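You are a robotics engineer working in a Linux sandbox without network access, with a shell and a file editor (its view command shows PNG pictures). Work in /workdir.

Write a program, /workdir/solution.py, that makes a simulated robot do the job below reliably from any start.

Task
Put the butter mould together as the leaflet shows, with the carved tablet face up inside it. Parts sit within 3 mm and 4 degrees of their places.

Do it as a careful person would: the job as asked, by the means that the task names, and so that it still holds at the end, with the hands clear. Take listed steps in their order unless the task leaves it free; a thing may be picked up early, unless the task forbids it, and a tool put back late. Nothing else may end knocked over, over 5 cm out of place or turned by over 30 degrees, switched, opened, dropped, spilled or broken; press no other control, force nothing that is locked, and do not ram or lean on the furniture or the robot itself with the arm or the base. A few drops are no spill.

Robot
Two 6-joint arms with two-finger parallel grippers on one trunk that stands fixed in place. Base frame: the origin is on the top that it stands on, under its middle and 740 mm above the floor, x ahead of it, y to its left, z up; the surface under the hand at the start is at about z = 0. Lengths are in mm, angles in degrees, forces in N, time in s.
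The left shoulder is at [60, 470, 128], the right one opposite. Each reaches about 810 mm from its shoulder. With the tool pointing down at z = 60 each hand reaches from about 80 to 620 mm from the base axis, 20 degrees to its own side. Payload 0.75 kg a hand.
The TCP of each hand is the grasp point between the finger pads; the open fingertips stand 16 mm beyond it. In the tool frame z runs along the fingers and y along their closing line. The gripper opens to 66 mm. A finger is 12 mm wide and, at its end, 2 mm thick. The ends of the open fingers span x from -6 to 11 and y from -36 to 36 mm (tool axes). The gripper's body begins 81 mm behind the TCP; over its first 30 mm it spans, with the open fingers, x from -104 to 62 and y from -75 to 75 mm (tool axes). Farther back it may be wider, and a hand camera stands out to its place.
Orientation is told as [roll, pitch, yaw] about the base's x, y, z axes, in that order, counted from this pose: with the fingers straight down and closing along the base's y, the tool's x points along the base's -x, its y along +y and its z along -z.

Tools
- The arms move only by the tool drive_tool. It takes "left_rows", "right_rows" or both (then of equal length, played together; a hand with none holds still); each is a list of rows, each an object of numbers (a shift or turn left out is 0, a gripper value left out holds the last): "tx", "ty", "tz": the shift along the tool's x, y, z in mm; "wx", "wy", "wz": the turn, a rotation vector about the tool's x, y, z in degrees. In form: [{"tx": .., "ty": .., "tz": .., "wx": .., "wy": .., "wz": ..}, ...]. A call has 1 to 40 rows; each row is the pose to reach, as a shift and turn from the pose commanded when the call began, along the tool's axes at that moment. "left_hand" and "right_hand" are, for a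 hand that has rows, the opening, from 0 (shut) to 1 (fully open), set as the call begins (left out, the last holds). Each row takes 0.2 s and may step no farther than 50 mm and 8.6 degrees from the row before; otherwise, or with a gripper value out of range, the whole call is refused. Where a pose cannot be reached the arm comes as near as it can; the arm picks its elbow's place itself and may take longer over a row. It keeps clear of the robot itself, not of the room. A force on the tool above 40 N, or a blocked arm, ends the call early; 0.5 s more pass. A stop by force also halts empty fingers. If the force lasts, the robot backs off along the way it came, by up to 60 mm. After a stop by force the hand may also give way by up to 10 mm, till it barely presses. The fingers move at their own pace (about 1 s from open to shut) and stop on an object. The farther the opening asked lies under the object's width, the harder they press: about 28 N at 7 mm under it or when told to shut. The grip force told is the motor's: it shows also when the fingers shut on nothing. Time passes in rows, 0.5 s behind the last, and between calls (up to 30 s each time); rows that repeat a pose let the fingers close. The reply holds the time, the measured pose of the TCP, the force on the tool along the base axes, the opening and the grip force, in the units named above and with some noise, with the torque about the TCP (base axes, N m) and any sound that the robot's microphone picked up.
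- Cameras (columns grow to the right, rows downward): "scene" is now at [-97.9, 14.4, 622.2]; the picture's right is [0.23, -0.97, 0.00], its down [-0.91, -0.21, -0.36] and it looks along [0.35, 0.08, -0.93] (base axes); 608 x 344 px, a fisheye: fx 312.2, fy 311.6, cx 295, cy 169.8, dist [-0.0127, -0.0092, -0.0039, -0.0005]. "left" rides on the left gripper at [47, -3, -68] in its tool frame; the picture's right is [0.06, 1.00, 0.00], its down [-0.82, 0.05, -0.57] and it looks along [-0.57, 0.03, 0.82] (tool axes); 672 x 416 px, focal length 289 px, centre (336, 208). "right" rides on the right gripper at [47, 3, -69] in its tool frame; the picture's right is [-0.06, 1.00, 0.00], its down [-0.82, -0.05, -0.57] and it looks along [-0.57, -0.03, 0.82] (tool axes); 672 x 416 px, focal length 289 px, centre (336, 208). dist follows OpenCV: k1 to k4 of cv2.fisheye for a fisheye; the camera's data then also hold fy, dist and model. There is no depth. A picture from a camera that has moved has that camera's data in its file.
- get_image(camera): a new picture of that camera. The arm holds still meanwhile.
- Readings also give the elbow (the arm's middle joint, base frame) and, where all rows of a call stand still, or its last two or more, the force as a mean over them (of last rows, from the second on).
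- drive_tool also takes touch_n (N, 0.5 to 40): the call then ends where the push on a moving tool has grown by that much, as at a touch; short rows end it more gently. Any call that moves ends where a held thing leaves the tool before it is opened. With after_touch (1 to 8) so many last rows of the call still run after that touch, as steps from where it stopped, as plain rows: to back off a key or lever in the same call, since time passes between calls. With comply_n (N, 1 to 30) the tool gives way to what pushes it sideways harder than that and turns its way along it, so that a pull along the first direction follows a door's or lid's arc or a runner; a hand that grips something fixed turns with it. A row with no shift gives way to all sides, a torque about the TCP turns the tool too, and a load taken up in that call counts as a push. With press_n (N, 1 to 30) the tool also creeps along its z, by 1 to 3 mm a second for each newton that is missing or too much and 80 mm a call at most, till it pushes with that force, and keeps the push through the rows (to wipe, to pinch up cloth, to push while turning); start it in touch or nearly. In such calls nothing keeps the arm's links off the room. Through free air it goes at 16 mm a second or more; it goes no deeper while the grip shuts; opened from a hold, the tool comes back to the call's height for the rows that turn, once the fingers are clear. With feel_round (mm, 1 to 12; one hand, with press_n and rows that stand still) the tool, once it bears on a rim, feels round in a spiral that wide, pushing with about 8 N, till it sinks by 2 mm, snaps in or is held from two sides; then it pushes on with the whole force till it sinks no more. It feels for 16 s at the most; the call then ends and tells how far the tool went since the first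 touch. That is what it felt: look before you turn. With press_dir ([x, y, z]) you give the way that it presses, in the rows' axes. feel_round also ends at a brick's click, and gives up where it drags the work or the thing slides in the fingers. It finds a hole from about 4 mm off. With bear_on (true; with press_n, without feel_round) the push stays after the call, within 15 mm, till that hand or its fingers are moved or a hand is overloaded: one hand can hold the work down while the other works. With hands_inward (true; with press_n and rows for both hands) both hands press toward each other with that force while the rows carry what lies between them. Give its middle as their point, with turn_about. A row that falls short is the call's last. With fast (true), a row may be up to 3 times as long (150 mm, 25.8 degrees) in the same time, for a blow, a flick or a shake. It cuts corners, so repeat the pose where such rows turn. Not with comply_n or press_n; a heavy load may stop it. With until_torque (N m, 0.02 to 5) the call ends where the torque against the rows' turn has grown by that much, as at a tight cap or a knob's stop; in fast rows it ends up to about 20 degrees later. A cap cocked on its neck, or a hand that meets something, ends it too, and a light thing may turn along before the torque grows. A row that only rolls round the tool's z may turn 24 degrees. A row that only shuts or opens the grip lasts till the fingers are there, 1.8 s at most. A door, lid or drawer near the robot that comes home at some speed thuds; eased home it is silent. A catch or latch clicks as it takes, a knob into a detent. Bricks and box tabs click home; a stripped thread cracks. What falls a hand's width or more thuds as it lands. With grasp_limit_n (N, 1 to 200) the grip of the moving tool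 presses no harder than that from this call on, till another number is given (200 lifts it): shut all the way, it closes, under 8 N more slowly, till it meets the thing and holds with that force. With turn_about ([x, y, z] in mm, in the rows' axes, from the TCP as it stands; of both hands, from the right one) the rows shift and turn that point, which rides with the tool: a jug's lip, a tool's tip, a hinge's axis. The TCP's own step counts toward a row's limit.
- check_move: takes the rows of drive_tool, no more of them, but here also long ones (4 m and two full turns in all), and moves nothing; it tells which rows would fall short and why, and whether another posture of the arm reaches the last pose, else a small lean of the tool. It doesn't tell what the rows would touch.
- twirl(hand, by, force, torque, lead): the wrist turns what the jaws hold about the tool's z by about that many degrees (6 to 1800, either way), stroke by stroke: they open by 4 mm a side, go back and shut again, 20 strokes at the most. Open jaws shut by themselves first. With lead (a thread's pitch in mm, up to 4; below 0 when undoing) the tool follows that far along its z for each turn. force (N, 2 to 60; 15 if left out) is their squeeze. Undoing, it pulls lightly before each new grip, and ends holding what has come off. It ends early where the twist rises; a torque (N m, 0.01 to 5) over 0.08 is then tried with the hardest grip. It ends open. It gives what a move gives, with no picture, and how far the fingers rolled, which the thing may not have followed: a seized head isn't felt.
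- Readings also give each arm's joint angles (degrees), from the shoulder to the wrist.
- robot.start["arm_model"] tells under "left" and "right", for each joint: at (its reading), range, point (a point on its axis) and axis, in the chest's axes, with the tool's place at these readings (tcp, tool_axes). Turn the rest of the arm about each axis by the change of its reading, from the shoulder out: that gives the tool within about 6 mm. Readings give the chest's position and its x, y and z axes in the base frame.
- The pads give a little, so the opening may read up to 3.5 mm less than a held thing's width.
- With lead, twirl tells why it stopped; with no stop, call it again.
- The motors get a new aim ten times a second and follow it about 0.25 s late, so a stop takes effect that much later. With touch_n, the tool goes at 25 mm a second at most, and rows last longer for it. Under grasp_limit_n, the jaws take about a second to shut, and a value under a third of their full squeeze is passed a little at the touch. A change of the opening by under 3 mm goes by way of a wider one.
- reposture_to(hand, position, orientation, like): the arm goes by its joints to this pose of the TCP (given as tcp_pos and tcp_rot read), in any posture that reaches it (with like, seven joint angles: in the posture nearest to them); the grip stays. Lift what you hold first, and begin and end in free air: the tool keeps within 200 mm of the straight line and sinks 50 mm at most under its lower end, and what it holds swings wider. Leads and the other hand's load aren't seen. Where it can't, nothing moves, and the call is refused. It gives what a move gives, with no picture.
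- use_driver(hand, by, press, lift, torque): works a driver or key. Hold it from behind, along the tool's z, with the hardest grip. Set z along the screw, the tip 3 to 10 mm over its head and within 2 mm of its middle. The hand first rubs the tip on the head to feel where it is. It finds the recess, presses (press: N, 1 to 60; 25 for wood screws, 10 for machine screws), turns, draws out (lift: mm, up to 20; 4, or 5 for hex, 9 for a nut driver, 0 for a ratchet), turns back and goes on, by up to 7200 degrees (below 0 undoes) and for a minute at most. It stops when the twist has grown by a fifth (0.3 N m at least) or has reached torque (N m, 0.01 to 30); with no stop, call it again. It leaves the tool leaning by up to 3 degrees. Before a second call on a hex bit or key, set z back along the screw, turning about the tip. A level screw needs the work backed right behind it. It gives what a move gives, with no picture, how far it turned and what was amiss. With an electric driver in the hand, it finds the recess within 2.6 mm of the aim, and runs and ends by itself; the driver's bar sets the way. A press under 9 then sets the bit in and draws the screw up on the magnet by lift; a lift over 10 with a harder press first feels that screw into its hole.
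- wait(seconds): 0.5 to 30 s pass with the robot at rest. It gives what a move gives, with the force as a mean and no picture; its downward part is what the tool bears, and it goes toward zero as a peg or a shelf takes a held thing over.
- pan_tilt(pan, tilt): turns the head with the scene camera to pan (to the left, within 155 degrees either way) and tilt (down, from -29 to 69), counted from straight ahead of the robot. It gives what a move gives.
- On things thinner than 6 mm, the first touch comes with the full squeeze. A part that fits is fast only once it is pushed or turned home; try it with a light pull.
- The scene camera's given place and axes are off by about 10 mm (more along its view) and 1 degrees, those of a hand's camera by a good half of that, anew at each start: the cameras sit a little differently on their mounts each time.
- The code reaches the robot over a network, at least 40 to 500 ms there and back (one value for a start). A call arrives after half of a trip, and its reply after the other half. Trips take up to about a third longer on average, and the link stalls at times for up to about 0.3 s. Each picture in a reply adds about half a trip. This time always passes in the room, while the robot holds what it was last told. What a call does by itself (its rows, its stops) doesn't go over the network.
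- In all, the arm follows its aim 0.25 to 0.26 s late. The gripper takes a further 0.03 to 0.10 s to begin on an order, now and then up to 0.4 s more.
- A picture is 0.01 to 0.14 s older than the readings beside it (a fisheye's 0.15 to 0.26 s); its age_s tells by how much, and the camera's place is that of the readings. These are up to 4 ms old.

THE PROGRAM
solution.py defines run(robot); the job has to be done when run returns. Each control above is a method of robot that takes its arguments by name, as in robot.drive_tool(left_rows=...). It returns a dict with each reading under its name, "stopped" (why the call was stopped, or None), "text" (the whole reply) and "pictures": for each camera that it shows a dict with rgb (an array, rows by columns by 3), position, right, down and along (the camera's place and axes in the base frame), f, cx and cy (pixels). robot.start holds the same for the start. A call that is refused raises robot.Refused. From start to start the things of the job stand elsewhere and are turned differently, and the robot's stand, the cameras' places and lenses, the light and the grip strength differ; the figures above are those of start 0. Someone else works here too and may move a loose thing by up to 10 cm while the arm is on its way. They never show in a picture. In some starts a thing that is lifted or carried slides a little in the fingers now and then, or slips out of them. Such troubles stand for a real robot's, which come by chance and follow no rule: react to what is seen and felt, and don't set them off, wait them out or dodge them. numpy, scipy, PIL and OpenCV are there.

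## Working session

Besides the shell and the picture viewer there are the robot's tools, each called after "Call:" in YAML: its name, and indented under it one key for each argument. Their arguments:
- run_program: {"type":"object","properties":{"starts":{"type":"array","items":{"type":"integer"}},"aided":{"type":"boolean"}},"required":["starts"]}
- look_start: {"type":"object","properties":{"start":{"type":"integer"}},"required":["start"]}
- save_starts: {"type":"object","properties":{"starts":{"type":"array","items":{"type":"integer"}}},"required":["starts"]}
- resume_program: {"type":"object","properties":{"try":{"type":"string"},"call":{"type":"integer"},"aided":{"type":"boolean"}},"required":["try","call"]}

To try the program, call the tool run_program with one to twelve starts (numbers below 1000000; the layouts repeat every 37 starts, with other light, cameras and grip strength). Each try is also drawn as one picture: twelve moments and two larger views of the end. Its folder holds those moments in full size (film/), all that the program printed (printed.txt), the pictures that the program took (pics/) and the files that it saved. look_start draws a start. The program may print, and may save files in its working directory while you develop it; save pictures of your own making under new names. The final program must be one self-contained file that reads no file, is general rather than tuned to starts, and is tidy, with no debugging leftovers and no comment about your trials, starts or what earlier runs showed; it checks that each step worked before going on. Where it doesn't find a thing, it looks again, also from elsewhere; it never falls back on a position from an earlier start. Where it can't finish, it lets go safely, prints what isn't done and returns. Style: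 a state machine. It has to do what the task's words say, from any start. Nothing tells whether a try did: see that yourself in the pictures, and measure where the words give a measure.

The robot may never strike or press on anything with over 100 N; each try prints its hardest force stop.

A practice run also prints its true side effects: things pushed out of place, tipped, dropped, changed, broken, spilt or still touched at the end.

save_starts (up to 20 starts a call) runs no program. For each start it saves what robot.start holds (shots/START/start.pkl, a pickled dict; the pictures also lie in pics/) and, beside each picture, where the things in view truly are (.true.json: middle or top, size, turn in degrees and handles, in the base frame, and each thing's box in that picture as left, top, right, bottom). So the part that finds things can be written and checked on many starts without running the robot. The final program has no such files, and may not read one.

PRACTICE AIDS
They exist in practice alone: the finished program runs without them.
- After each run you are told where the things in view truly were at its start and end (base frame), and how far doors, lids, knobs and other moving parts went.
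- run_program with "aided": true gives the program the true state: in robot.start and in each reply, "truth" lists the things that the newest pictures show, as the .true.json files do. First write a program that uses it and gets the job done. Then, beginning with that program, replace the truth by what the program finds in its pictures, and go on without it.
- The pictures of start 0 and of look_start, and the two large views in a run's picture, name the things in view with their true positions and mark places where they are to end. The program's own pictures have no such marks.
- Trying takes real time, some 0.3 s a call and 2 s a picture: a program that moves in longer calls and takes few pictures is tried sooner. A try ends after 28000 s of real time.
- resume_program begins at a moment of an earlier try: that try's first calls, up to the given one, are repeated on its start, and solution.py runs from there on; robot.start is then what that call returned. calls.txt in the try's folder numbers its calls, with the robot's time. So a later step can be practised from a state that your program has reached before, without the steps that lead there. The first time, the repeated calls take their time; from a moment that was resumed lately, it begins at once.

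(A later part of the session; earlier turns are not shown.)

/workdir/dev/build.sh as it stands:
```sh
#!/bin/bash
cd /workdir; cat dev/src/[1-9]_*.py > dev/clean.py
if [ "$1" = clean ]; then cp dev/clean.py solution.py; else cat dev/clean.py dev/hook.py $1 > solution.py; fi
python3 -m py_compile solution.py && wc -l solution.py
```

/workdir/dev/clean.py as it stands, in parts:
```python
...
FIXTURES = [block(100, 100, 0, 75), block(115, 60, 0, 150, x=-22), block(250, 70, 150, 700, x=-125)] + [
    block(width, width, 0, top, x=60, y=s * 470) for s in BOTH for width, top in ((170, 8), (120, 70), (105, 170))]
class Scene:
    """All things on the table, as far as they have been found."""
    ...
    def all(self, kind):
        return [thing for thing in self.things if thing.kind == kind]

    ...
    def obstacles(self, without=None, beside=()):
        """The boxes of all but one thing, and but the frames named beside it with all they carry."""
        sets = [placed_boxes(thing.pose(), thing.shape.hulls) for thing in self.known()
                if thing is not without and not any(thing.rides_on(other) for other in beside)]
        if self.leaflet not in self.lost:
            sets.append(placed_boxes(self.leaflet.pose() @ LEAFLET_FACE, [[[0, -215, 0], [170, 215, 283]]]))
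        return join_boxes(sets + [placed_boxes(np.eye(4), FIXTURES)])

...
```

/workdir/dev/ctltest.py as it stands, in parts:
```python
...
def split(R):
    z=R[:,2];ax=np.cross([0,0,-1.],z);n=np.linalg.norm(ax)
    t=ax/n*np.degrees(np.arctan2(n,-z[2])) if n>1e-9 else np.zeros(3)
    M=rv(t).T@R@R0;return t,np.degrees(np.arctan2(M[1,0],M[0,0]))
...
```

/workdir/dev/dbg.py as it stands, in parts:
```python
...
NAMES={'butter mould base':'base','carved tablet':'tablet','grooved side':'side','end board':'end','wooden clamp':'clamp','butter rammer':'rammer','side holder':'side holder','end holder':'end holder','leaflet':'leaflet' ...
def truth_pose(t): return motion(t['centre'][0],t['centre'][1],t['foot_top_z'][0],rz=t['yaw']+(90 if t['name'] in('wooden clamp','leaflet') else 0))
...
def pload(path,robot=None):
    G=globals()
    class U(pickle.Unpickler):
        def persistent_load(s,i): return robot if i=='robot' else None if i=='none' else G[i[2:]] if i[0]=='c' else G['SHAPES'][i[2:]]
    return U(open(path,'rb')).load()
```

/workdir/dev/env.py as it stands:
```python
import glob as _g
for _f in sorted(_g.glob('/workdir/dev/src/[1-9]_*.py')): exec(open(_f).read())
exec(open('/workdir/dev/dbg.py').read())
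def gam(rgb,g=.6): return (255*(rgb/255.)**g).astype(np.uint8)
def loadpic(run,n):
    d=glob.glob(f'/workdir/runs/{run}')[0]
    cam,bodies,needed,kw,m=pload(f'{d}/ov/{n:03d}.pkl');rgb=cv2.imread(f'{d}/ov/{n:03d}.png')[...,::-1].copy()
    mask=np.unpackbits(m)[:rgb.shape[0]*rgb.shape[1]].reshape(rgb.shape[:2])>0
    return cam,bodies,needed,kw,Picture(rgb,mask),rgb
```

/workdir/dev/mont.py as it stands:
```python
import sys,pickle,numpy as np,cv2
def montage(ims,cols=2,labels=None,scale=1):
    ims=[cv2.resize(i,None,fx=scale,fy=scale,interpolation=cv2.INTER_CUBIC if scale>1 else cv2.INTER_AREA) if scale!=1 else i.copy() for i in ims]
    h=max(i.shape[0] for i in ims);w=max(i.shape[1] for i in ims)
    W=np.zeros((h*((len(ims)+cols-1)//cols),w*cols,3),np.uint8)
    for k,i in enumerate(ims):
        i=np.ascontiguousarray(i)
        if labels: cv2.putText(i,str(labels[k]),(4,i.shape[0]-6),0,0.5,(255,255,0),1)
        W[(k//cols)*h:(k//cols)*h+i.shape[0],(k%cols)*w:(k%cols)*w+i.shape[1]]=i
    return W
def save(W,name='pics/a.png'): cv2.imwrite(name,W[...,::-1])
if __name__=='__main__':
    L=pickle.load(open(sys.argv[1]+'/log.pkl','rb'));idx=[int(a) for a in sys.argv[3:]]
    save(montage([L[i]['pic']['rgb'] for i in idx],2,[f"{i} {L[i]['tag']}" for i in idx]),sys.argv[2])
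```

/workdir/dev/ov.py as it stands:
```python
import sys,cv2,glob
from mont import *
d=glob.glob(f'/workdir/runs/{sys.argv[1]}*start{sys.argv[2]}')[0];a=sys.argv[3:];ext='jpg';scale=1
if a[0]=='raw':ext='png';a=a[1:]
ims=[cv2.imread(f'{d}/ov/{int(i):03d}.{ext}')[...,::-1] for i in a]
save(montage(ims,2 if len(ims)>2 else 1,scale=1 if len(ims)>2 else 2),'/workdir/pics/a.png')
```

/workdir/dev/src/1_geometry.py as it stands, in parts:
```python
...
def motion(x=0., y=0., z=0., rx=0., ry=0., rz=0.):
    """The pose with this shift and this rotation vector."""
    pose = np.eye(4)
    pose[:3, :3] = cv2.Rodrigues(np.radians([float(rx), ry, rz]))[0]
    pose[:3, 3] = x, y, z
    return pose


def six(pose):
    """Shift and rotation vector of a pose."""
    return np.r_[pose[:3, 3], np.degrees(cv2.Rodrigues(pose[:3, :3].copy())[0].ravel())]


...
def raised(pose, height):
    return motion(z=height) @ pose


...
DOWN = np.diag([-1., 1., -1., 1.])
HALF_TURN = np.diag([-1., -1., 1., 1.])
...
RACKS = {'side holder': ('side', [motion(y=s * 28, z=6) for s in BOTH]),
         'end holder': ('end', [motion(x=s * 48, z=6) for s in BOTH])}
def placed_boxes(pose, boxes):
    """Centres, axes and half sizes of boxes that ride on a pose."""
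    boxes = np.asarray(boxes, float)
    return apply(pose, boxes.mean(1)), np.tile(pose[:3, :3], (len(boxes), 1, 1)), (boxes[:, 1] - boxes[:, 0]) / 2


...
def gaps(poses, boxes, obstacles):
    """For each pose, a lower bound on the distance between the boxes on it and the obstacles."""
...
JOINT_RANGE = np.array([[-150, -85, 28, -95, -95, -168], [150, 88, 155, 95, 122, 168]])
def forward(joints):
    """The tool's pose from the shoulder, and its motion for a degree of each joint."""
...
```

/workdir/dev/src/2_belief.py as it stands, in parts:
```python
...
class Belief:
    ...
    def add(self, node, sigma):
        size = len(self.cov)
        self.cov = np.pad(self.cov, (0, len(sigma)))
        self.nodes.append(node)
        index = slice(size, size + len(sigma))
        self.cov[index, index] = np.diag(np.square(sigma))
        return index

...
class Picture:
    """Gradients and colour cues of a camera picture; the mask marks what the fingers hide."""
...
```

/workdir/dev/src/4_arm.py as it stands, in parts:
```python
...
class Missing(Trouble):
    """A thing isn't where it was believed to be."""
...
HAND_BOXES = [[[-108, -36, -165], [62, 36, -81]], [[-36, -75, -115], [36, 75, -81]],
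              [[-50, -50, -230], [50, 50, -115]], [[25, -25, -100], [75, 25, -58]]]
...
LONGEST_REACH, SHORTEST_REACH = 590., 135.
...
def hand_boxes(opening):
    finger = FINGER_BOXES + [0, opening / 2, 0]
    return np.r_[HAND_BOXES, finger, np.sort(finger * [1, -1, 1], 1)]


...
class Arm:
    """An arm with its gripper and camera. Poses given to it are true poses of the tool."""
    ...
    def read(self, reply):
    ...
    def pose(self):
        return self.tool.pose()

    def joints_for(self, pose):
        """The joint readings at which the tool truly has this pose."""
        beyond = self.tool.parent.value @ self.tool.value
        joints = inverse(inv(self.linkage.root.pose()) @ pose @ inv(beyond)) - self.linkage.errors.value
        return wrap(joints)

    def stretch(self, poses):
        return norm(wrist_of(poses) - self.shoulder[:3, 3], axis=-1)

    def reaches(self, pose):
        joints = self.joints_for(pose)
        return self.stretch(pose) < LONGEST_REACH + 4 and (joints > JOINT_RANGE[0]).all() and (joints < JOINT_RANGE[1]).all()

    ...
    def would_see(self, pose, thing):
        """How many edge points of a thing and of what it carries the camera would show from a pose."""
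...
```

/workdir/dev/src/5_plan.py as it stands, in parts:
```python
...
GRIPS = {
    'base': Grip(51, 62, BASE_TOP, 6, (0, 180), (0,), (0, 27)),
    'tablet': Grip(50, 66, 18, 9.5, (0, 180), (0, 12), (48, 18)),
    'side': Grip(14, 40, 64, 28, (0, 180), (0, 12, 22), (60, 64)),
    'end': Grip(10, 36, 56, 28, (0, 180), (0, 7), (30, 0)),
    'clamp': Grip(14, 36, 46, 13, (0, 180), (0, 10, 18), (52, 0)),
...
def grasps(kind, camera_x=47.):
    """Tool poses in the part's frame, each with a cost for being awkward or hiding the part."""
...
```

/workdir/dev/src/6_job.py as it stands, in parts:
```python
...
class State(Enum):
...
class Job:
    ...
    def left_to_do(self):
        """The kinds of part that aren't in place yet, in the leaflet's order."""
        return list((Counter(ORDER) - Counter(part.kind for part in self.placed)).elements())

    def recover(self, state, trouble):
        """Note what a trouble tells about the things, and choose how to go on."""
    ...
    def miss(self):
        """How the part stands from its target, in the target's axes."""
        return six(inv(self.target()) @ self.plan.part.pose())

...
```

```bash
cd /workdir; cat > dev/dry.py <<'E'
# kinematic dry run of the state machine: python3 dev/dry.py FROM TO [moves]
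exec(open('/workdir/dev/env.py').read())
cv2.setNumThreads(1)
import traceback
np.set_printoptions(precision=0)
class R:
    class Refused(Exception):pass
LOG=[];J=[None]
def play(self,commands,opening=None,push=None):
    j=J[0]
    if opening is not None: self.opening=max(opening,GRIPS[j.plan.part.kind].width-1) if opening==0 else opening
    for q in commands:
        if ((q<JOINT_RANGE[0]-4)|(q>JOINT_RANGE[1]+4)).any(): LOG.append(f'JOINT {j.state} {q}');break
    self.linkage.joints=self.aim
    if push is not None and self.held is not None:
        h=j.miss()[2]
        if j.state!='enter': self.linkage.joints=self.joints_for(raised(self.pose(),-h))
    self.command=self.reading=self.shoulder@forward(self.linkage.joints)[0]
Arm.play=play;Arm.anchor=lambda s:None
_follow=Arm.follow
def follow(self,poses,**kw):
    j=J[0]
    ob=j.scene.obstacles(without=j.plan and j.plan.part)
    g=gaps(poses,hand_boxes(self.opening),ob).min()
    if g<-1:LOG.append(f'TOUCH {j.state} {j.plan.part.kind} {g:.0f}')
    if j.state in('enter','seat') and max(self.stretch(p) for p in poses)>LONGEST_REACH-.01:LOG.append(f'FAR {j.state} {j.plan.part.kind}')
    _follow(self,poses,**kw)
Arm.follow=lambda s,poses,shake=False,opening=None,push=None:follow(s,poses,shake=shake,opening=opening,push=push)
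def look(self,*needed):
    for t in needed:
        n=self.would_see(self.pose(),t)
        if n<25: raise Missing(f'the {t.kind} shows only {n}')
        if n<45:LOG.append(f'few {J[0].state} {t.kind} {n}')
        t.grooves=1
Arm.look=look;Scene.survey=lambda s:None
def one(seed,moves):
    rng=np.random.default_rng(seed)
    j=J[0]=pload(sorted(glob.glob('/workdir/runs/020_start27/st/*_choose.pkl'),key=lambda p:int(p.split('/')[-1].split('_')[0]))[0],R())
    LOG.clear()
    for a in j.arms:a.picture=Picture(np.zeros((416,672,3),np.uint8));a.aim=a.linkage.joints
    tr=json.load(open(f'/workdir/shots/{seed%37}/pics/000_scene.true.json'))['things'];used=set()
    for t in tr:
        k=NAMES[t['name']];T=truth_pose(t);T[2,3]=0
        if k=='leaflet':
            T=T if T[0,0]>0 else T@HALF_TURN;j.scene.leaflet.value=T@motion(x=-96)
        elif k not in('side','end'):
            b=[b for b in j.scene.all(k) if b not in used][0];used.add(b);b.value=T
    assert len(used)==7
    for k,(kind,seats) in RACKS.items():
        for b,s in zip(j.scene.all(kind),seats):b.value=s@(HALF_TURN if rng.random()<.5 else np.eye(4))
    when=set(rng.integers(0,9,moves).tolist());state=State.CHOOSE;costs=[];n=0
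    while state is not State.DONE:
        j.state=state.name.lower()
        if state is State.INSPECT:
            n+=1
            if n-1 in when:
                b=j.plan.part
                while b.parent is not None:b=b.parent
                for _ in range(100):
                    a=rng.uniform(0,360);T=motion(*rng.uniform(40,100)*np.array([np.cos(a),np.sin(a)]))@b.value@motion(rz=rng.uniform(-20,20))
                    if gaps([T],b.shape.hulls,j.scene.obstacles(beside=[b]))[0]>8 and T[0,3]>-40:
                        b.value=T;LOG.append(f'moved {b.kind}');state=State.CHOOSE;break
                if state is State.CHOOSE:continue
        if state is State.GRASP:costs.append(f"{j.plan.part.kind[0]}{'T'*(j.plan.parent is None)}{j.plan.cost:.0f}")
        try: state=getattr(j,j.state)()
        except Trouble as t: LOG.append(f'TROUBLE {j.state} {t}');state=j.recover(state,t)
        if state is State.FINISH:break
    print(seed,'OK' if not j.left_to_do() else 'FAIL',' '.join(costs),'|','; '.join(f'{k}'+(f' x{v}' if v>1 else '') for k,v in Counter(LOG).items())[:400],flush=True)
if __name__=='__main__':
  for s in range(int(sys.argv[1]),int(sys.argv[2])):
    try:one(s,int(sys.argv[3]) if len(sys.argv)>3 else 0)
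    except Exception:print(s,traceback.format_exc()[-700:])
E
export OMP_NUM_THREADS=1 OPENBLAS_NUM_THREADS=1; time (python3 dev/dry.py 0 19 > /tmp/d1.txt & python3 dev/dry.py 19 37 > /tmp/d2.txt; wait); cat /tmp/d1.txt /tmp/d2.txt | cut -c1-260
```

```text
0 OK bT0 t1 s2 s2 e0 e0 c1 c1 r2 | 
1 OK bT0 t1 s2 s2 e0 e0 c1 c1 r1 | 
2 OK bT0 t2 s2 s2 e0 e1 c2 c2 r3 | 
3 OK bT2 t1 s2 s4 e0 e1 c2 c3 r3 | FAR seat end
4 OK t1 s2 s2 e1 e1 c1 c3 r2 | 
5 OK t2 s2 s2 e0 e0 c1 c2 r1 | 
6 OK t1 s2 s2 e0 e1 c1 c3 r5 | FAR seat clamp
7 OK bT0 t1 s2 s2 e0 e0 c1 c1 r1 | 
8 OK bT0 t1 s2 s2 e1 e1 c1 c2 r0 | FAR seat end
9 OK bT0 t1 s2 s2 e0 e1 c1 cT10 c3 r1 | TOUCH grasp clamp -3; FAR enter clamp; FAR seat clamp x2
10 OK bT0 t1 s2 s2 e0 e0 c1 c1 r1 | 
11 OK bT0 t1 s2 s3 e0 e1 c1 c1 r1 | TROUBLE carry there is no clear way for the right arm
12 OK bT2 t1 s2 s2 e1 e1 c1 c2 r0 | 
13 OK bT0 t1 s2 s2 e0 e3 c1 c1 r1 | 
14 OK bT0 bT0 bT0 t1 s2 s2 e0 e0 c1 cT1 c1 r3 | 
15 OK bT0 t1 s2 s2 e0 e0 c1 c1 r1 | 
16 OK t1 s3 s3 e1 e1 c1 c1 r1 | few seat end 40
17 OK bT0 t1 s2 s2 e0 e0 c1 c1 r2 | 
18 OK bT0 t1 s2 s2 e0 e0 c1 c1 r1 | 
19 OK bT0 t1 s2 s2 e0 e0 c1 c1 r1 | 
20 OK bT0 t5 s2 s2 e0 e0 c2 c3 r2 | 
21 OK bT1 t1 s2 s2 e0 e1 c1 c3 r1 | FAR seat end
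22 OK t1 s2 sT2 s4 e0 e2 c1 c1 r0 | FAR enter end; FAR seat end
23 OK bT0 t1 s2 s2 e0 e3 c1 c2 r0 | few seat end 40
24 OK bT0 t1 s2 s2 e0 e0 c1 c1 r2 | 
25 OK bT0 t1 s2 s3 e0 e2 c1 c1 r0 | 
26 OK t1 s2 s4 e0 e0 c1 c3 r2 | 
27 OK t1 s2 s5 e0 e1 c1 c3 r1 | 
28 OK bT1 bT0 bT0 t1 s2 s2 e1 e1 c1 c1 r1 | 
29 OK t1 s2 s2 e0 e0 c1 c2 r1 | 
30 OK t2 s2 s2 e0 e0 c1 c1 r1 | 
31 OK bT0 t1 s2 s2 e0 e0 c1 c1 r1 | 
32 OK bT0 t1 s2 s2 e0 e1 c1 c1 r1 | FAR seat end
33 OK bT0 t1 s2 s2 e0 e1 c1 c1 r0 | 
34 OK bT0 t1 s2 s2 e0 e0 c1 c2 r1 | 
35 OK bT0 t1 s2 s2 e2 e2 c1 c1 r3 | 
36 OK bT0 t1 s2 s2 e1 e1 c1 c4 r1 | FAR seat end
real	7m51.015s
user	12m46.202s
sys	1m15.462s
```

```bash
cd /workdir; export OMP_NUM_THREADS=1 OPENBLAS_NUM_THREADS=1; (nohup python3 dev/dry.py 37 111 2 > /tmp/d3.txt 2>&1 &); dev/build.sh
```

```text
1874 solution.py
```

Call:
run_program:
  starts: [28,29,30,31,32,33,34,35,36,46,48,64]
  aided: true

```text
start 28: the program ran to its end; ended at 714 s after 312 calls; force stops 0; side effects: none; picture: runs/022_start28/film.png
truly, at the start (base frame, mm): butter mould base middle [367.0, 16.0, 14.0], turned 147.0 degrees; carved tablet middle [221.0, -207.0, 9.0], turned 90.0 degrees; grooved side middle [183.0, 327.0, 38.0], turned -125.0 degrees; end board middle [426.0, 387.0, 34.0], turned -57.0 degrees; wooden clamp middle [148.0, -38.0, 23.0], turned -42.0 degrees; grooved side middle [229.0, 296.0, 38.0], turned -125.0 degrees; end board middle [479.0, 307.0, 34.0], turned -57.0 degrees; wooden clamp middle [236.0, -304.0, 23.0], turned 67.0 degrees; butter rammer middle [380.0, -231.0, 32.0], turned 83.0 degrees; side holder middle [206.0, 312.0, 8.0], turned -125.0 degrees; leaflet middle [624.0, -50.0, 133.0], turned -85.0 degrees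; end holder middle [452.0, 347.0, 8.0], turned -57.0 degrees
truly, at the end (base frame, mm): butter mould base middle [277.0, 36.0, 14.0], turned 120.0 degrees; carved tablet middle [277.0, 36.0, 30.0], turned 120.0 degrees; grooved side middle [306.0, 52.0, 51.0], turned 120.0 degrees; end board middle [250.0, 82.0, 55.0], turned -150.0 degrees; wooden clamp middle [315.0, -28.0, 76.0], turned -60.0 degrees; grooved side middle [249.0, 19.0, 51.0], turned -60.0 degrees; end board middle [306.0, -11.0, 55.0], turned -150.0 degrees; wooden clamp middle [240.0, 99.0, 76.0], turned 120.0 degrees; butter rammer middle [277.0, 34.0, 97.0], turned 120.0 degrees; end holder middle [453.0, 349.0, 8.0], turned -56.0 degrees; side holder middle [205.0, 312.0, 8.0], turned -125.0 degrees
The butter mould is together.
cpu 117 real 1388

start 29: the program ran to its end; ended at 606 s after 283 calls; force stops 0; side effects: none; picture: runs/022_start29/film.png
truly, at the start (base frame, mm): butter mould base middle [184.0, 22.0, 14.0], turned -57.0 degrees; carved tablet middle [205.0, -247.0, 9.0], turned -163.0 degrees; grooved side middle [182.0, 280.0, 38.0], turned -87.0 degrees; end board middle [320.0, 362.0, 34.0], turned -78.0 degrees; wooden clamp middle [330.0, -378.0, 23.0], turned 38.0 degrees; grooved side middle [238.0, 284.0, 38.0], turned -87.0 degrees; end board middle [339.0, 268.0, 34.0], turned -78.0 degrees; wooden clamp middle [114.0, -155.0, 23.0], turned -69.0 degrees; butter rammer middle [354.0, -203.0, 32.0], turned -50.0 degrees; end holder middle [329.0, 315.0, 8.0], turned -78.0 degrees; side holder middle [210.0, 282.0, 8.0], turned -87.0 degrees; leaflet middle [564.0, 55.0, 133.0], turned -82.0 degrees
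truly, at the end (base frame, mm): butter mould base middle [184.0, 22.0, 14.0], turned -58.0 degrees; carved tablet middle [183.0, 22.0, 30.0], turned 122.0 degrees; grooved side middle [156.0, 4.0, 51.0], turned -58.0 degrees; end board middle [155.0, 67.0, 55.0], turned -148.0 degrees; wooden clamp middle [144.0, 84.0, 76.0], turned 122.0 degrees; grooved side middle [212.0, 39.0, 51.0], turned 122.0 degrees; end board middle [212.0, -24.0, 55.0], turned -148.0 degrees; wooden clamp middle [223.0, -41.0, 76.0], turned -58.0 degrees; butter rammer middle [184.0, 22.0, 97.0], turned 122.0 degrees; end holder middle [328.0, 316.0, 8.0], turned -78.0 degrees; side holder middle [209.0, 284.0, 8.0], turned -86.0 degrees
The butter mould is together.
cpu 105 real 1162

start 30: the program ran to its end; ended at 648 s after 284 calls; force stops 0; side effects: none; picture: runs/022_start30/film.png
truly, at the start (base frame, mm): butter mould base middle [166.0, 46.0, 14.0], turned -74.0 degrees; carved tablet middle [348.0, 123.0, 9.0], turned 171.0 degrees; grooved side middle [262.0, 356.0, 38.0], turned -89.0 degrees; end board middle [462.0, 354.0, 34.0], turned -104.0 degrees; wooden clamp middle [328.0, -460.0, 23.0], turned 31.0 degrees; grooved side middle [318.0, 357.0, 38.0], turned -89.0 degrees; end board middle [438.0, 261.0, 34.0], turned -104.0 degrees; wooden clamp middle [354.0, 23.0, 23.0], turned -56.0 degrees; butter rammer middle [291.0, -281.0, 32.0], turned -14.0 degrees; end holder middle [450.0, 307.0, 8.0], turned -104.0 degrees; side holder middle [290.0, 356.0, 8.0], turned -89.0 degrees; leaflet middle [626.0, 1.0, 133.0], turned -94.0 degrees
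truly, at the end (base frame, mm): butter mould base middle [167.0, 43.0, 14.0], turned -74.0 degrees; carved tablet middle [168.0, 43.0, 30.0], turned 106.0 degrees; grooved side middle [199.0, 52.0, 51.0], turned 106.0 degrees; end board middle [152.0, 95.0, 55.0], turned -164.0 degrees; wooden clamp middle [187.0, -28.0, 76.0], turned 106.0 degrees; grooved side middle [135.0, 34.0, 51.0], turned -74.0 degrees; end board middle [182.0, -9.0, 55.0], turned -164.0 degrees; wooden clamp middle [146.0, 114.0, 76.0], turned -74.0 degrees; butter rammer middle [166.0, 42.0, 97.0], turned 106.0 degrees; side holder middle [290.0, 357.0, 8.0], turned -89.0 degrees; end holder middle [448.0, 308.0, 8.0], turned -105.0 degrees
The butter mould is together.
cpu 102 real 1224

start 31: the program ran to its end; ended at 712 s after 289 calls; force stops 0; side effects: none; picture: runs/022_start31/film.png
truly, at the start (base frame, mm): butter mould base middle [205.0, -63.0, 14.0], turned -102.0 degrees; carved tablet middle [146.0, -270.0, 9.0], turned 129.0 degrees; grooved side middle [136.0, 227.0, 38.0], turned -97.0 degrees; end board middle [333.0, 315.0, 34.0], turned -105.0 degrees; wooden clamp middle [425.0, -146.0, 23.0], turned 72.0 degrees; grooved side middle [192.0, 221.0, 38.0], turned -97.0 degrees; end board middle [309.0, 222.0, 34.0], turned -105.0 degrees; wooden clamp middle [460.0, -433.0, 23.0], turned -79.0 degrees; butter rammer middle [329.0, -373.0, 32.0], turned 71.0 degrees; end holder middle [321.0, 269.0, 8.0], turned -105.0 degrees; leaflet middle [621.0, 54.0, 133.0], turned -90.0 degrees; side holder middle [164.0, 224.0, 8.0], turned -97.0 degrees
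truly, at the end (base frame, mm): butter mould base middle [198.0, 0.0, 14.0], turned -179.0 degrees; carved tablet middle [198.0, 1.0, 30.0], turned -179.0 degrees; grooved side middle [199.0, -33.0, 51.0], turned 1.0 degrees; end board middle [144.0, -2.0, 55.0], turned -89.0 degrees; wooden clamp middle [272.0, 2.0, 76.0], turned -179.0 degrees; grooved side middle [197.0, 34.0, 51.0], turned -179.0 degrees; end board middle [252.0, 1.0, 55.0], turned -89.0 degrees; wooden clamp middle [124.0, -1.0, 76.0], turned 1.0 degrees; butter rammer middle [198.0, -1.0, 97.0], turned -179.0 degrees; end holder middle [321.0, 269.0, 8.0], turned -105.0 degrees
The butter mould is together.
cpu 113 real 1287

start 32: the program ran to its end; ended at 687 s after 277 calls; force stops 0; side effects: none; picture: runs/022_start32/film.png
truly, at the start (base frame, mm): butter mould base middle [365.0, 12.0, 14.0], turned -52.0 degrees; carved tablet middle [158.0, -53.0, 9.0], turned -59.0 degrees; grooved side middle [154.0, 268.0, 38.0], turned -82.0 degrees; end board middle [367.0, 322.0, 34.0], turned -57.0 degrees; wooden clamp middle [434.0, -278.0, 23.0], turned 38.0 degrees; grooved side middle [209.0, 276.0, 38.0], turned -82.0 degrees; end board middle [419.0, 242.0, 34.0], turned -57.0 degrees; wooden clamp middle [312.0, -339.0, 23.0], turned -5.0 degrees; butter rammer middle [212.0, -229.0, 32.0], turned 160.0 degrees; end holder middle [393.0, 282.0, 8.0], turned -57.0 degrees; side holder middle [181.0, 272.0, 8.0], turned -82.0 degrees; leaflet middle [630.0, 36.0, 133.0], turned -89.0 degrees
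truly, at the end (base frame, mm): butter mould base middle [275.0, 10.0, 14.0], turned -47.0 degrees; carved tablet middle [275.0, 10.0, 30.0], turned -47.0 degrees; grooved side middle [252.0, -13.0, 51.0], turned -47.0 degrees; end board middle [238.0, 49.0, 55.0], turned -136.0 degrees; wooden clamp middle [326.0, -45.0, 76.0], turned 133.0 degrees; grooved side middle [299.0, 32.0, 51.0], turned 133.0 degrees; end board middle [312.0, -30.0, 55.0], turned -137.0 degrees; wooden clamp middle [224.0, 63.0, 76.0], turned 133.0 degrees; butter rammer middle [274.0, 10.0, 97.0], turned 134.0 degrees; end holder middle [393.0, 282.0, 8.0], turned -57.0 degrees; side holder middle [181.0, 273.0, 8.0], turned -82.0 degrees
The butter mould is together.
cpu 115 real 1320

start 33: the program ran to its end; ended at 663 s after 321 calls; force stops 0; side effects: none; picture: runs/022_start33/film.png
truly, at the start (base frame, mm): butter mould base middle [287.0, 109.0, 14.0], turned 26.0 degrees; carved tablet middle [221.0, -119.0, 9.0], turned -149.0 degrees; grooved side middle [215.0, 345.0, 38.0], turned -89.0 degrees; end board middle [372.0, 440.0, 34.0], turned -85.0 degrees; wooden clamp middle [375.0, -252.0, 23.0], turned 84.0 degrees; grooved side middle [271.0, 346.0, 38.0], turned -89.0 degrees; end board middle [380.0, 344.0, 34.0], turned -85.0 degrees; wooden clamp middle [223.0, -269.0, 23.0], turned 40.0 degrees; butter rammer middle [340.0, -369.0, 32.0], turned 15.0 degrees; side holder middle [243.0, 346.0, 8.0], turned -89.0 degrees; end holder middle [376.0, 392.0, 8.0], turned -85.0 degrees; leaflet middle [585.0, 64.0, 133.0], turned -88.0 degrees
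truly, at the end (base frame, mm): butter mould base middle [216.0, 18.0, 14.0], turned 15.0 degrees; carved tablet middle [216.0, 18.0, 30.0], turned -165.0 degrees; grooved side middle [225.0, -14.0, 51.0], turned 15.0 degrees; end board middle [164.0, 4.0, 55.0], turned -75.0 degrees; wooden clamp middle [287.0, 37.0, 76.0], turned 15.0 degrees; grooved side middle [207.0, 50.0, 51.0], turned -165.0 degrees; end board middle [268.0, 32.0, 55.0], turned -75.0 degrees; wooden clamp middle [145.0, -2.0, 76.0], turned 15.0 degrees; butter rammer middle [215.0, 18.0, 97.0], turned 15.0 degrees; end holder middle [376.0, 392.0, 8.0], turned -85.0 degrees; side holder middle [242.0, 346.0, 8.0], turned -89.0 degrees
559s CHECK clamp the clamp does not sit right
The butter mould is together.
cpu 118 real 1273

start 34: the program ran to its end; ended at 650 s after 282 calls; force stops 0; side effects: none; picture: runs/022_start34/film.png
truly, at the start (base frame, mm): butter mould base middle [295.0, 79.0, 14.0], turned 142.0 degrees; carved tablet middle [167.0, -115.0, 9.0], turned -127.0 degrees; grooved side middle [219.0, 328.0, 38.0], turned -65.0 degrees; end board middle [416.0, 429.0, 34.0], turned -85.0 degrees; wooden clamp middle [441.0, -210.0, 23.0], turned -136.0 degrees; grooved side middle [269.0, 352.0, 38.0], turned -65.0 degrees; end board middle [424.0, 333.0, 34.0], turned -85.0 degrees; wooden clamp middle [299.0, -415.0, 23.0], turned 109.0 degrees; butter rammer middle [379.0, -106.0, 32.0], turned -4.0 degrees; side holder middle [244.0, 340.0, 8.0], turned -65.0 degrees; end holder middle [420.0, 381.0, 8.0], turned -85.0 degrees; leaflet middle [595.0, 89.0, 133.0], turned -83.0 degrees
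truly, at the end (base frame, mm): butter mould base middle [206.0, 38.0, 14.0], turned 179.0 degrees; carved tablet middle [206.0, 38.0, 30.0], turned 179.0 degrees; grooved side middle [205.0, 5.0, 51.0], turned -1.0 degrees; end board middle [261.0, 37.0, 55.0], turned -91.0 degrees; wooden clamp middle [280.0, 37.0, 76.0], turned 179.0 degrees; grooved side middle [207.0, 71.0, 51.0], turned 179.0 degrees; end board middle [152.0, 39.0, 55.0], turned -91.0 degrees; wooden clamp middle [132.0, 39.0, 76.0], turned 179.0 degrees; butter rammer middle [208.0, 38.0, 97.0], turned -1.0 degrees; end holder middle [420.0, 381.0, 8.0], turned -85.0 degrees; side holder middle [243.0, 341.0, 8.0], turned -65.0 degrees
The butter mould is together.
cpu 113 real 1216

start 35: the program ran to its end; ended at 783 s after 351 calls; force stops 0; side effects: none; picture: runs/022_start35/film.png
truly, at the start (base frame, mm): butter mould base middle [319.0, 54.0, 14.0], turned 69.0 degrees; carved tablet middle [223.0, -174.0, 9.0], turned 127.0 degrees; grooved side middle [255.0, 348.0, 38.0], turned -94.0 degrees; end board middle [390.0, 368.0, 34.0], turned -90.0 degrees; wooden clamp middle [265.0, -329.0, 23.0], turned -95.0 degrees; grooved side middle [311.0, 345.0, 38.0], turned -94.0 degrees; end board middle [390.0, 272.0, 34.0], turned -90.0 degrees; wooden clamp middle [402.0, -337.0, 23.0], turned -41.0 degrees; butter rammer middle [456.0, -141.0, 32.0], turned -159.0 degrees; leaflet middle [533.0, 145.0, 133.0], turned -90.0 degrees; end holder middle [390.0, 320.0, 8.0], turned -90.0 degrees; side holder middle [283.0, 346.0, 8.0], turned -94.0 degrees
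truly, at the end (base frame, mm): butter mould base middle [214.0, 3.0, 14.0], turned 1.0 degrees; carved tablet middle [214.0, 3.0, 30.0], turned -179.0 degrees; grooved side middle [214.0, -30.0, 51.0], turned 1.0 degrees; end board middle [160.0, 3.0, 55.0], turned -89.0 degrees; wooden clamp middle [288.0, 4.0, 76.0], turned 0.0 degrees; grooved side middle [213.0, 36.0, 51.0], turned -179.0 degrees; end board middle [267.0, 4.0, 55.0], turned -89.0 degrees; wooden clamp middle [139.0, 2.0, 76.0], turned 1.0 degrees; butter rammer middle [213.0, 4.0, 97.0], turned -179.0 degrees; side holder middle [282.0, 347.0, 8.0], turned -93.0 degrees; end holder middle [390.0, 320.0, 8.0], turned -90.0 degrees
473s CHECK end the side does not sit right
The butter mould is together.
cpu 123 real 1493

start 36: the program ran to its end; ended at 673 s after 300 calls; force stops 0; side effects: none; picture: runs/022_start36/film.png
truly, at the start (base frame, mm): butter mould base middle [184.0, -162.0, 14.0], turned -67.0 degrees; carved tablet middle [186.0, -650.0, 9.0], turned -154.0 degrees; grooved side middle [156.0, 154.0, 38.0], turned -117.0 degrees; end board middle [339.0, 141.0, 34.0], turned -54.0 degrees; wooden clamp middle [469.0, -521.0, 23.0], turned 19.0 degrees; grooved side middle [206.0, 129.0, 38.0], turned -117.0 degrees; end board middle [396.0, 64.0, 34.0], turned -54.0 degrees; wooden clamp middle [183.0, -382.0, 23.0], turned -169.0 degrees; butter rammer middle [324.0, -389.0, 32.0], turned 102.0 degrees; leaflet middle [611.0, -137.0, 133.0], turned -79.0 degrees; end holder middle [368.0, 103.0, 8.0], turned -54.0 degrees; side holder middle [181.0, 141.0, 8.0], turned -117.0 degrees
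truly, at the end (base frame, mm): butter mould base middle [249.0, -38.0, 14.0], turned -121.0 degrees; carved tablet middle [249.0, -38.0, 30.0], turned 58.0 degrees; grooved side middle [277.0, -56.0, 51.0], turned 59.0 degrees; end board middle [220.0, -84.0, 55.0], turned -31.0 degrees; wooden clamp middle [210.0, -101.0, 76.0], turned 58.0 degrees; grooved side middle [221.0, -21.0, 51.0], turned -121.0 degrees; end board middle [277.0, 8.0, 55.0], turned -31.0 degrees; wooden clamp middle [287.0, 25.0, 76.0], turned 58.0 degrees; butter rammer middle [249.0, -37.0, 97.0], turned -121.0 degrees
36s GRASP base the base is not where it was seen
The butter mould is together.
cpu 118 real 1247

start 46: the program ran to its end; ended at 800 s after 242 calls; force stops 0; side effects: none; picture: runs/022_start46/film.png
truly, at the start (base frame, mm): butter mould base middle [316.0, -3.0, 14.0], turned 99.0 degrees; carved tablet middle [133.0, -275.0, 9.0], turned -121.0 degrees; grooved side middle [208.0, 323.0, 38.0], turned -119.0 degrees; end board middle [434.0, 290.0, 34.0], turned -91.0 degrees; wooden clamp middle [97.0, -3.0, 23.0], turned 34.0 degrees; grooved side middle [257.0, 295.0, 38.0], turned -119.0 degrees; end board middle [432.0, 194.0, 34.0], turned -91.0 degrees; wooden clamp middle [328.0, -519.0, 23.0], turned -162.0 degrees; butter rammer middle [407.0, -283.0, 32.0], turned -85.0 degrees; side holder middle [233.0, 309.0, 8.0], turned -119.0 degrees; leaflet middle [596.0, -28.0, 133.0], turned -90.0 degrees; end holder middle [433.0, 242.0, 8.0], turned -91.0 degrees
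truly, at the end (base frame, mm): butter mould base middle [218.0, 12.0, 14.0], turned 104.0 degrees; carved tablet middle [218.0, 12.0, 30.0], turned -76.0 degrees; grooved side middle [186.0, 5.0, 51.0], turned -75.0 degrees; end board middle [205.0, 65.0, 55.0], turned -165.0 degrees; wooden clamp middle [97.0, -3.0, 23.0], turned 34.0 degrees; grooved side middle [250.0, 21.0, 51.0], turned 104.0 degrees; end board middle [232.0, -40.0, 55.0], turned -165.0 degrees; wooden clamp middle [237.0, -59.0, 76.0], turned -76.0 degrees; butter rammer middle [407.0, -283.0, 32.0], turned -85.0 degrees; side holder middle [232.0, 310.0, 8.0], turned -119.0 degrees; end holder middle [432.0, 242.0, 8.0], turned -91.0 degrees
585s CHOOSE clamp no arm can bring the clamp on
585s CHOOSE clamp no arm can bring the clamp on
585s CHOOSE clamp no arm can bring the clamp on
585s CHOOSE clamp no arm can bring the clamp on
585s CHOOSE clamp no arm can bring the clamp on
585s CHOOSE clamp no arm can bring the clamp on
585s CHOOSE clamp no arm can bring the clamp on
585s CHOOSE clamp no arm can bring the clamp on
Not in place: clamp, rammer (no arm can bring the clamp on).
cpu 531 real 1828

start 48: the program ran to its end; ended at 772 s after 302 calls; force stops 0; side effects: none; picture: runs/022_start48/film.png
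truly, at the start (base frame, mm): butter mould base middle [309.0, -63.0, 14.0], turned -131.0 degrees; carved tablet middle [218.0, -399.0, 9.0], turned -141.0 degrees; grooved side middle [63.0, 184.0, 38.0], turned -52.0 degrees; end board middle [323.0, 314.0, 34.0], turned -119.0 degrees; wooden clamp middle [371.0, -296.0, 23.0], turned -25.0 degrees; grooved side middle [107.0, 219.0, 38.0], turned -52.0 degrees; end board middle [276.0, 230.0, 34.0], turned -119.0 degrees; wooden clamp middle [388.0, -465.0, 23.0], turned 121.0 degrees; butter rammer middle [-2.0, -137.0, 32.0], turned 122.0 degrees; leaflet middle [576.0, -126.0, 133.0], turned -87.0 degrees; end holder middle [299.0, 272.0, 8.0], turned -119.0 degrees; side holder middle [85.0, 201.0, 8.0], turned -52.0 degrees
truly, at the end (base frame, mm): butter mould base middle [204.0, -16.0, 14.0], turned 179.0 degrees; carved tablet middle [204.0, -17.0, 30.0], turned 179.0 degrees; grooved side middle [205.0, -49.0, 51.0], turned -1.0 degrees; end board middle [259.0, -17.0, 55.0], turned -91.0 degrees; wooden clamp middle [131.0, -15.0, 76.0], turned -1.0 degrees; grooved side middle [205.0, 17.0, 51.0], turned 179.0 degrees; end board middle [151.0, -16.0, 55.0], turned -91.0 degrees; wooden clamp middle [279.0, -17.0, 76.0], turned 179.0 degrees; butter rammer middle [204.0, -15.0, 97.0], turned -1.0 degrees; end holder middle [300.0, 272.0, 8.0], turned -118.0 degrees
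683s CARRY rammer there is no clear way for the right arm
The butter mould is together.
cpu 124 real 1375

start 64: the program ran to its end; ended at 665 s after 293 calls; force stops 0; side effects: none; picture: runs/022_start64/film.png
truly, at the start (base frame, mm): butter mould base middle [158.0, -9.0, 14.0], turned 102.0 degrees; carved tablet middle [93.0, -227.0, 9.0], turned 101.0 degrees; grooved side middle [91.0, 278.0, 38.0], turned -86.0 degrees; end board middle [308.0, 303.0, 34.0], turned -108.0 degrees; wooden clamp middle [462.0, -217.0, 23.0], turned -59.0 degrees; grooved side middle [147.0, 282.0, 38.0], turned -86.0 degrees; end board middle [278.0, 212.0, 34.0], turned -108.0 degrees; wooden clamp middle [249.0, -187.0, 23.0], turned -65.0 degrees; butter rammer middle [355.0, -64.0, 32.0], turned 71.0 degrees; end holder middle [293.0, 257.0, 8.0], turned -108.0 degrees; leaflet middle [529.0, 89.0, 133.0], turned -89.0 degrees; side holder middle [119.0, 280.0, 8.0], turned -86.0 degrees
truly, at the end (base frame, mm): butter mould base middle [158.0, -7.0, 14.0], turned 101.0 degrees; carved tablet middle [157.0, -7.0, 30.0], turned 101.0 degrees; grooved side middle [125.0, -13.0, 51.0], turned -79.0 degrees; end board middle [147.0, 47.0, 55.0], turned -169.0 degrees; wooden clamp middle [143.0, 66.0, 76.0], turned -79.0 degrees; grooved side middle [190.0, 0.0, 51.0], turned 101.0 degrees; end board middle [168.0, -60.0, 55.0], turned -168.0 degrees; wooden clamp middle [172.0, -79.0, 76.0], turned -79.0 degrees; butter rammer middle [157.0, -5.0, 97.0], turned 101.0 degrees; end holder middle [292.0, 258.0, 8.0], turned -108.0 degrees; side holder middle [119.0, 281.0, 8.0], turned -86.0 degrees
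38s GRASP tablet the tablet is not where it was seen
572s SURVEY clamp there is no clear way for the right arm
The butter mould is together.
cpu 111 real 1238
```

```bash
cd /workdir; python3 dev/sum.py 022 | cut -c1-220; grep -c OK /tmp/d3.txt; grep -v "OK.*| moved [a-z ]*\(; moved [a-z ]*\| x2\)\?$" /tmp/d3.txt | grep "FAIL\|TROUBLE\|TOUCH\|JOINT\|Error" | cut -c1-250
```

```text
28 [  621] clamp RELEASE 2 aim (1, 1)[ 0.6 -0.2 -1.5] true [1.4 0.4 1.3] 1 miss [ 1.   0.3  0.1 -0.2 -1.2  0.3] hand [ 1.8  0.3 -7.2]
29 [   84] tablet RELEASE 2 aim (-1, -1)[ 0.2 -0.1 -0.3] true [-0.8  0.5  0.3] 1 miss [ 0.8  0.6  0.3  0.2 -0.1 -0.1] hand [-2.1  1.8  9.1]
30 [  174] side RELEASE 2 aim (1, 1)[-0.4 -1.3  0.4] true [-0.7 -0.2  0. ] 0 miss [ 3.3 -0.9 -0.1 -0.2 -0.   0.1] hand [-1.  -0.1 -0. ]
32 [  306] SEATED side [-0.  -0.7  0.  -0.7  0.  -0. ] [10.7  0.8]
33 [  544] clamp RELEASE 2 aim (1, -1)[ 0.2 -0.1 -0.5] true [-0.9 -0.2  0.3] 0 miss [ 0.7  0.2 -2.2  0.2 -4.6 -0.4] hand [  1.8   2.6 -11. ]
33 [  559] SEATED clamp [-0.5  7.4 -1.2  7.6  0.6  0.1] [1.3 3.4 1.2 2.  1.1 2.1]
33 [  591] clamp RELEASE 3 aim (1, -1)[ 0.2 -0.1 -0.5] true [-0.7  0.7  0.3] 0 miss [-0.6  0.2  0.2 -0.   0.1  0.4] hand [-0.3 -1.8  0.1]
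35 [  473] SEATED end [ 0.6 -0.4 -1.   0.   0.2 -0.3] [ 0.7 11.4  8.9  1.7]
35 [  507] side RELEASE 3 aim (1, -1)[-0.9 -0.4 -1.4] true [-0.6  0.   0. ] 1 miss [-0.3  0.6  0.2  0.5  0.2 -0.4] hand [ 0.4 -0.2  0.4]
35 [  547] side RELEASE 4 aim (1, -1)[-0.9 -0.4 -1.4] true [-0.6  0.   0. ] 0 miss [-0.7  0.1 -0.7  0.2  0.1  0.1] hand [0.7 0.1 0. ]
35 [  624] clamp RELEASE 3 aim (-1, -1)[-0.6  0.4 -1.1] true [ 1.3 -0.   0.3] 0 miss [ 0.1 -0.  -6.5 -0.  -2.7 -0.5] hand [  3.4   6.9 -12.1]
64 [  655] SEATED rammer [1.4 2.6 0.3 1.6 0.2 0.1] [1.2 0.7 0.8 0.6 1.3 0.9 1.6]
('aim', 'clamp') 23 mean [ 0.4  0.  -0.5] sd [0.7 0.6 0.7] max [1.5 1.1 1.9]
('aim', 'end') 24 mean [-0.2  0.1 -0.6] sd [0.8 0.5 0.3] max [1.9 1.1 1.4]
('aim', 'rammer') 11 mean [-0.   0.2  0.5] sd [0.5 0.6 0.3] max [0.7 1.3 0.9]
('aim', 'side') 24 mean [-0.1 -0.2 -0.1] sd [0.5 0.5 0.4] max [1.1 1.3 0.9]
('aim', 'tablet') 12 mean [ 0.2 -0.  -0.1] sd [0.3 0.5 0.4] max [0.9 0.9 1. ]
('n', 'clamp') 24 [2.08, 0.0, 0.12]
('n', 'end') 24 [2.0, 0.0, 0.0]
('n', 'rammer') 11 [2.0, 0.0, 0.0]
('n', 'side') 26 [2.12, 0.0, 0.0]
('n', 'tablet') 12 [2.0, 0.0, 0.08]
('seat', 'clamp') 24 mean [ 0.3  0.2 -0.5  0.3  0.1 -0.2] sd [0.7 1.6 0.6 1.7 0.5 0.4] max [1.2 7.4 2.  7.6 1.5 0.8]
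('seat', 'end') 24 mean [-0.2 -0.4 -0.3 -0.   0.2 -0.1] sd [1.  0.5 0.6 0.3 1.  0.3] max [2.1 1.9 1.3 1.  2.4 0.9]
('seat', 'rammer') 11 mean [-0.   0.3 -0.   0.3 -0.   0.1] sd [0.8 1.5 0.6 0.9 0.2 0.2] max [1.4 2.6 1.3 1.7 0.4 0.3]
('seat', 'side') 26 mean [ 0.   0.1 -0.1  0.1 -0.   0. ] sd [0.5 0.3 0.4 0.3 0.2 0.1] max [1.1 0.7 1.2 0.7 0.5 0.2]
('seat', 'tablet') 12 mean [ 0.   0.1  0.6 -0.1 -0.1  0.1] sd [0.4 0.4 0.4 0.1 0.2 0.1] max [0.7 0.5 1.2 0.2 0.3 0.3]
43
46 FAIL bT0 t1 s2 s2 e0 e1 c1 | moved tablet; moved clamp; TROUBLE choose no arm can bring the clamp on x7
48 OK bT0 t1 s2 s2 e0 e0 c1 c1 r1 | moved end holder; moved clamp; TROUBLE carry there is no clear way for the right arm
78 FAIL bT0 | moved tablet; TROUBLE choose no arm can bring the tablet on x7
```

```bash
cd /workdir; ls runs/022_start46/st | sort -n | tail -8 | tr '\n' ' '; cat > /tmp/t1.py <<'E'
exec(open('/workdir/dev/env.py').read())
class R:
    class Refused(Exception):pass
f=sorted(glob.glob('/workdir/runs/022_start46/st/*_choose.pkl'),key=lambda p:int(p.split('/')[-1].split('_')[0]))[-1]
j=pload(f,R())
np.set_printoptions(precision=1,suppress=True,linewidth=200)
part=[p for p in j.scene.all('clamp') if p not in j.placed][0]
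print('leaflet',six(j.scene.leaflet.pose()),'clamp',six(part.pose()),'base',six(j.scene.base.pose()))
fx=placed_boxes(np.eye(4),FIXTURES)
for arm in j.arms:
  for g,c in grasps('clamp'):
    pose=part.pose()@g
    if arm.reaches(pose) and abs(g[0,3])<9:print(arm.side,six(g@DOWN)[[0,4,5]],round(c,1),round(arm.stretch(pose)),[round(gaps([pose],[b],fx)[0]) for b in HAND_BOXES],gaps([pose],hand_boxes(36),j.scene.obstacles(without=part)))
E
python3 /tmp/t1.py; n=$(ls runs/022_start46/ov | tail -1 | cut -c1-3); python3 dev/ov.py 022 46 $((10#$n))
```

```text
239_survey.pkl 240_choose.pkl 240_survey.pkl 241_choose.pkl 241_survey.pkl 242_choose.pkl 242_finish.pkl 242_give_up.pkl leaflet [496.4 -25.8  -0.    0.    0.   -0.2] clamp [ 92.   -1.    0.3  -0.1  -0.5 123.7] base [214.1  13.3  -0.1  -0.1   0.  104.1]
left [2.8 0.  0. ] 4.0 486 [-7, -20, 14, 33] [-20.3]
left [4.1 8.  0. ] 2.6 462 [-7, -26, 2, 35] [-26.4]
left [ 1.5 -8.   0. ] 4.2 511 [-7, -18, 16, 38] [-18.]
left [ 5.3 16.   0. ] 1.1 437 [-7, -34, -5, 30] [-34.2]
left [  0.1 -16.    0. ] 4.8 534 [-7, -13, 20, 43] [-13.3]
left [ 6.6 25.   0. ] 1.9 410 [-7, -45, -20, 21] [-44.9]
left [ -1.5 -25.    0. ] 5.9 559 [-7, -5, 27, 48] [-6.5]
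left [-7.2  0.   0. ] 1.2 495 [-7, -20, 14, 38] [-20.3]
left [-5.9  8.   0. ] 0.4 470 [-7, -26, 6, 35] [-26.4]
left [-8.5 -8.   0. ] 3.3 519 [-7, -15, 17, 44] [-15.3]
left [-4.7 16.   0. ] 1.0 445 [-7, -34, -5, 36] [-34.3]
left [-3.4 25.   0. ] 2.1 417 [-7, -45, -20, 26] [-44.9]
left [ -2.8  -0.  180. ] 4.0 491 [-7, -20, 14, 4] [-20.3]
left [  -4.1   -0.  -179.6] 2.6 515 [0, -18, 16, 4] [-17.7]
left [ -1.5  -0.  179.6] 4.2 466 [-7, -26, 5, 4] [-25.6]
left [  -5.3   -0.  -178.2] 1.1 538 [8, -10, 20, 7] [-10.4]
left [ -0.1  -0.  178.2] 4.8 442 [-7, -33, -4, 4] [-32.7]
left [  -6.6   -0.  -175.7] 1.9 563 [17, -2, 27, 15] [-2.]
left [  1.5  -0.  175.7] 5.9 414 [-7, -43, -17, -4] [-42.5]
left [  7.2  -0.  180. ] 1.2 483 [-7, -20, 14, 4] [-20.2]
left [   5.9   -0.  -179.6] 0.4 507 [-5, -19, 15, 4] [-19.3]
left [  8.5  -0.  179.6] 3.3 458 [-7, -26, 2, 4] [-25.6]
left [   4.7   -0.  -178.2] 1.0 530 [3, -16, 18, 4] [-15.9]
left [   3.4   -0.  -175.7] 2.1 554 [12, -8, 23, 9] [-7.5]
right [2.8 0.  0. ] 4.0 486 [-7, -20, 14, 33] [-20.3]
right [4.1 8.  0. ] 2.6 508 [-7, -26, 2, 35] [-26.4]
right [ 1.5 -8.   0. ] 4.2 464 [-7, -18, 16, 38] [-18.]
right [ 5.3 16.   0. ] 1.1 530 [-7, -34, -5, 30] [-34.2]
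right [  0.1 -16.    0. ] 4.8 441 [-7, -13, 20, 43] [-13.3]
right [ 6.6 25.   0. ] 1.9 553 [-7, -45, -20, 21] [-44.9]
right [ -1.5 -25.    0. ] 5.9 417 [-7, -5, 27, 48] [-6.5]
right [-7.2  0.   0. ] 1.2 478 [-7, -20, 14, 38] [-20.3]
right [-5.9  8.   0. ] 0.4 500 [-7, -26, 6, 35] [-26.4]
right [-8.5 -8.   0. ] 3.3 456 [-7, -15, 17, 44] [-15.3]
right [-4.7 16.   0. ] 1.0 522 [-7, -34, -5, 36] [-34.3]
right [-3.4 25.   0. ] 2.1 545 [-7, -45, -20, 26] [-44.9]
right [ -2.8  -0.  180. ] 4.0 482 [-7, -20, 14, 4] [-20.3]
right [  -4.1   -0.  -179.6] 2.6 459 [0, -18, 16, 4] [-17.7]
right [ -1.5  -0.  179.6] 4.2 504 [-7, -26, 5, 4] [-25.6]
right [  -5.3   -0.  -178.2] 1.1 437 [8, -10, 20, 7] [-10.4]
right [ -0.1  -0.  178.2] 4.8 526 [-7, -33, -4, 4] [-32.7]
right [  -6.6   -0.  -175.7] 1.9 413 [17, -2, 27, 15] [-2.]
right [  1.5  -0.  175.7] 5.9 549 [-7, -43, -17, -4] [-42.5]
right [  7.2  -0.  180. ] 1.2 490 [-7, -20, 14, 4] [-20.2]
right [   5.9   -0.  -179.6] 0.4 467 [-5, -19, 15, 4] [-19.3]
right [  8.5  -0.  179.6] 3.3 512 [-7, -26, 2, 4] [-25.6]
right [   4.7   -0.  -178.2] 1.0 444 [3, -16, 18, 4] [-15.9]
right [   3.4   -0.  -175.7] 2.1 420 [12, -8, 23, 9] [-7.5]
```

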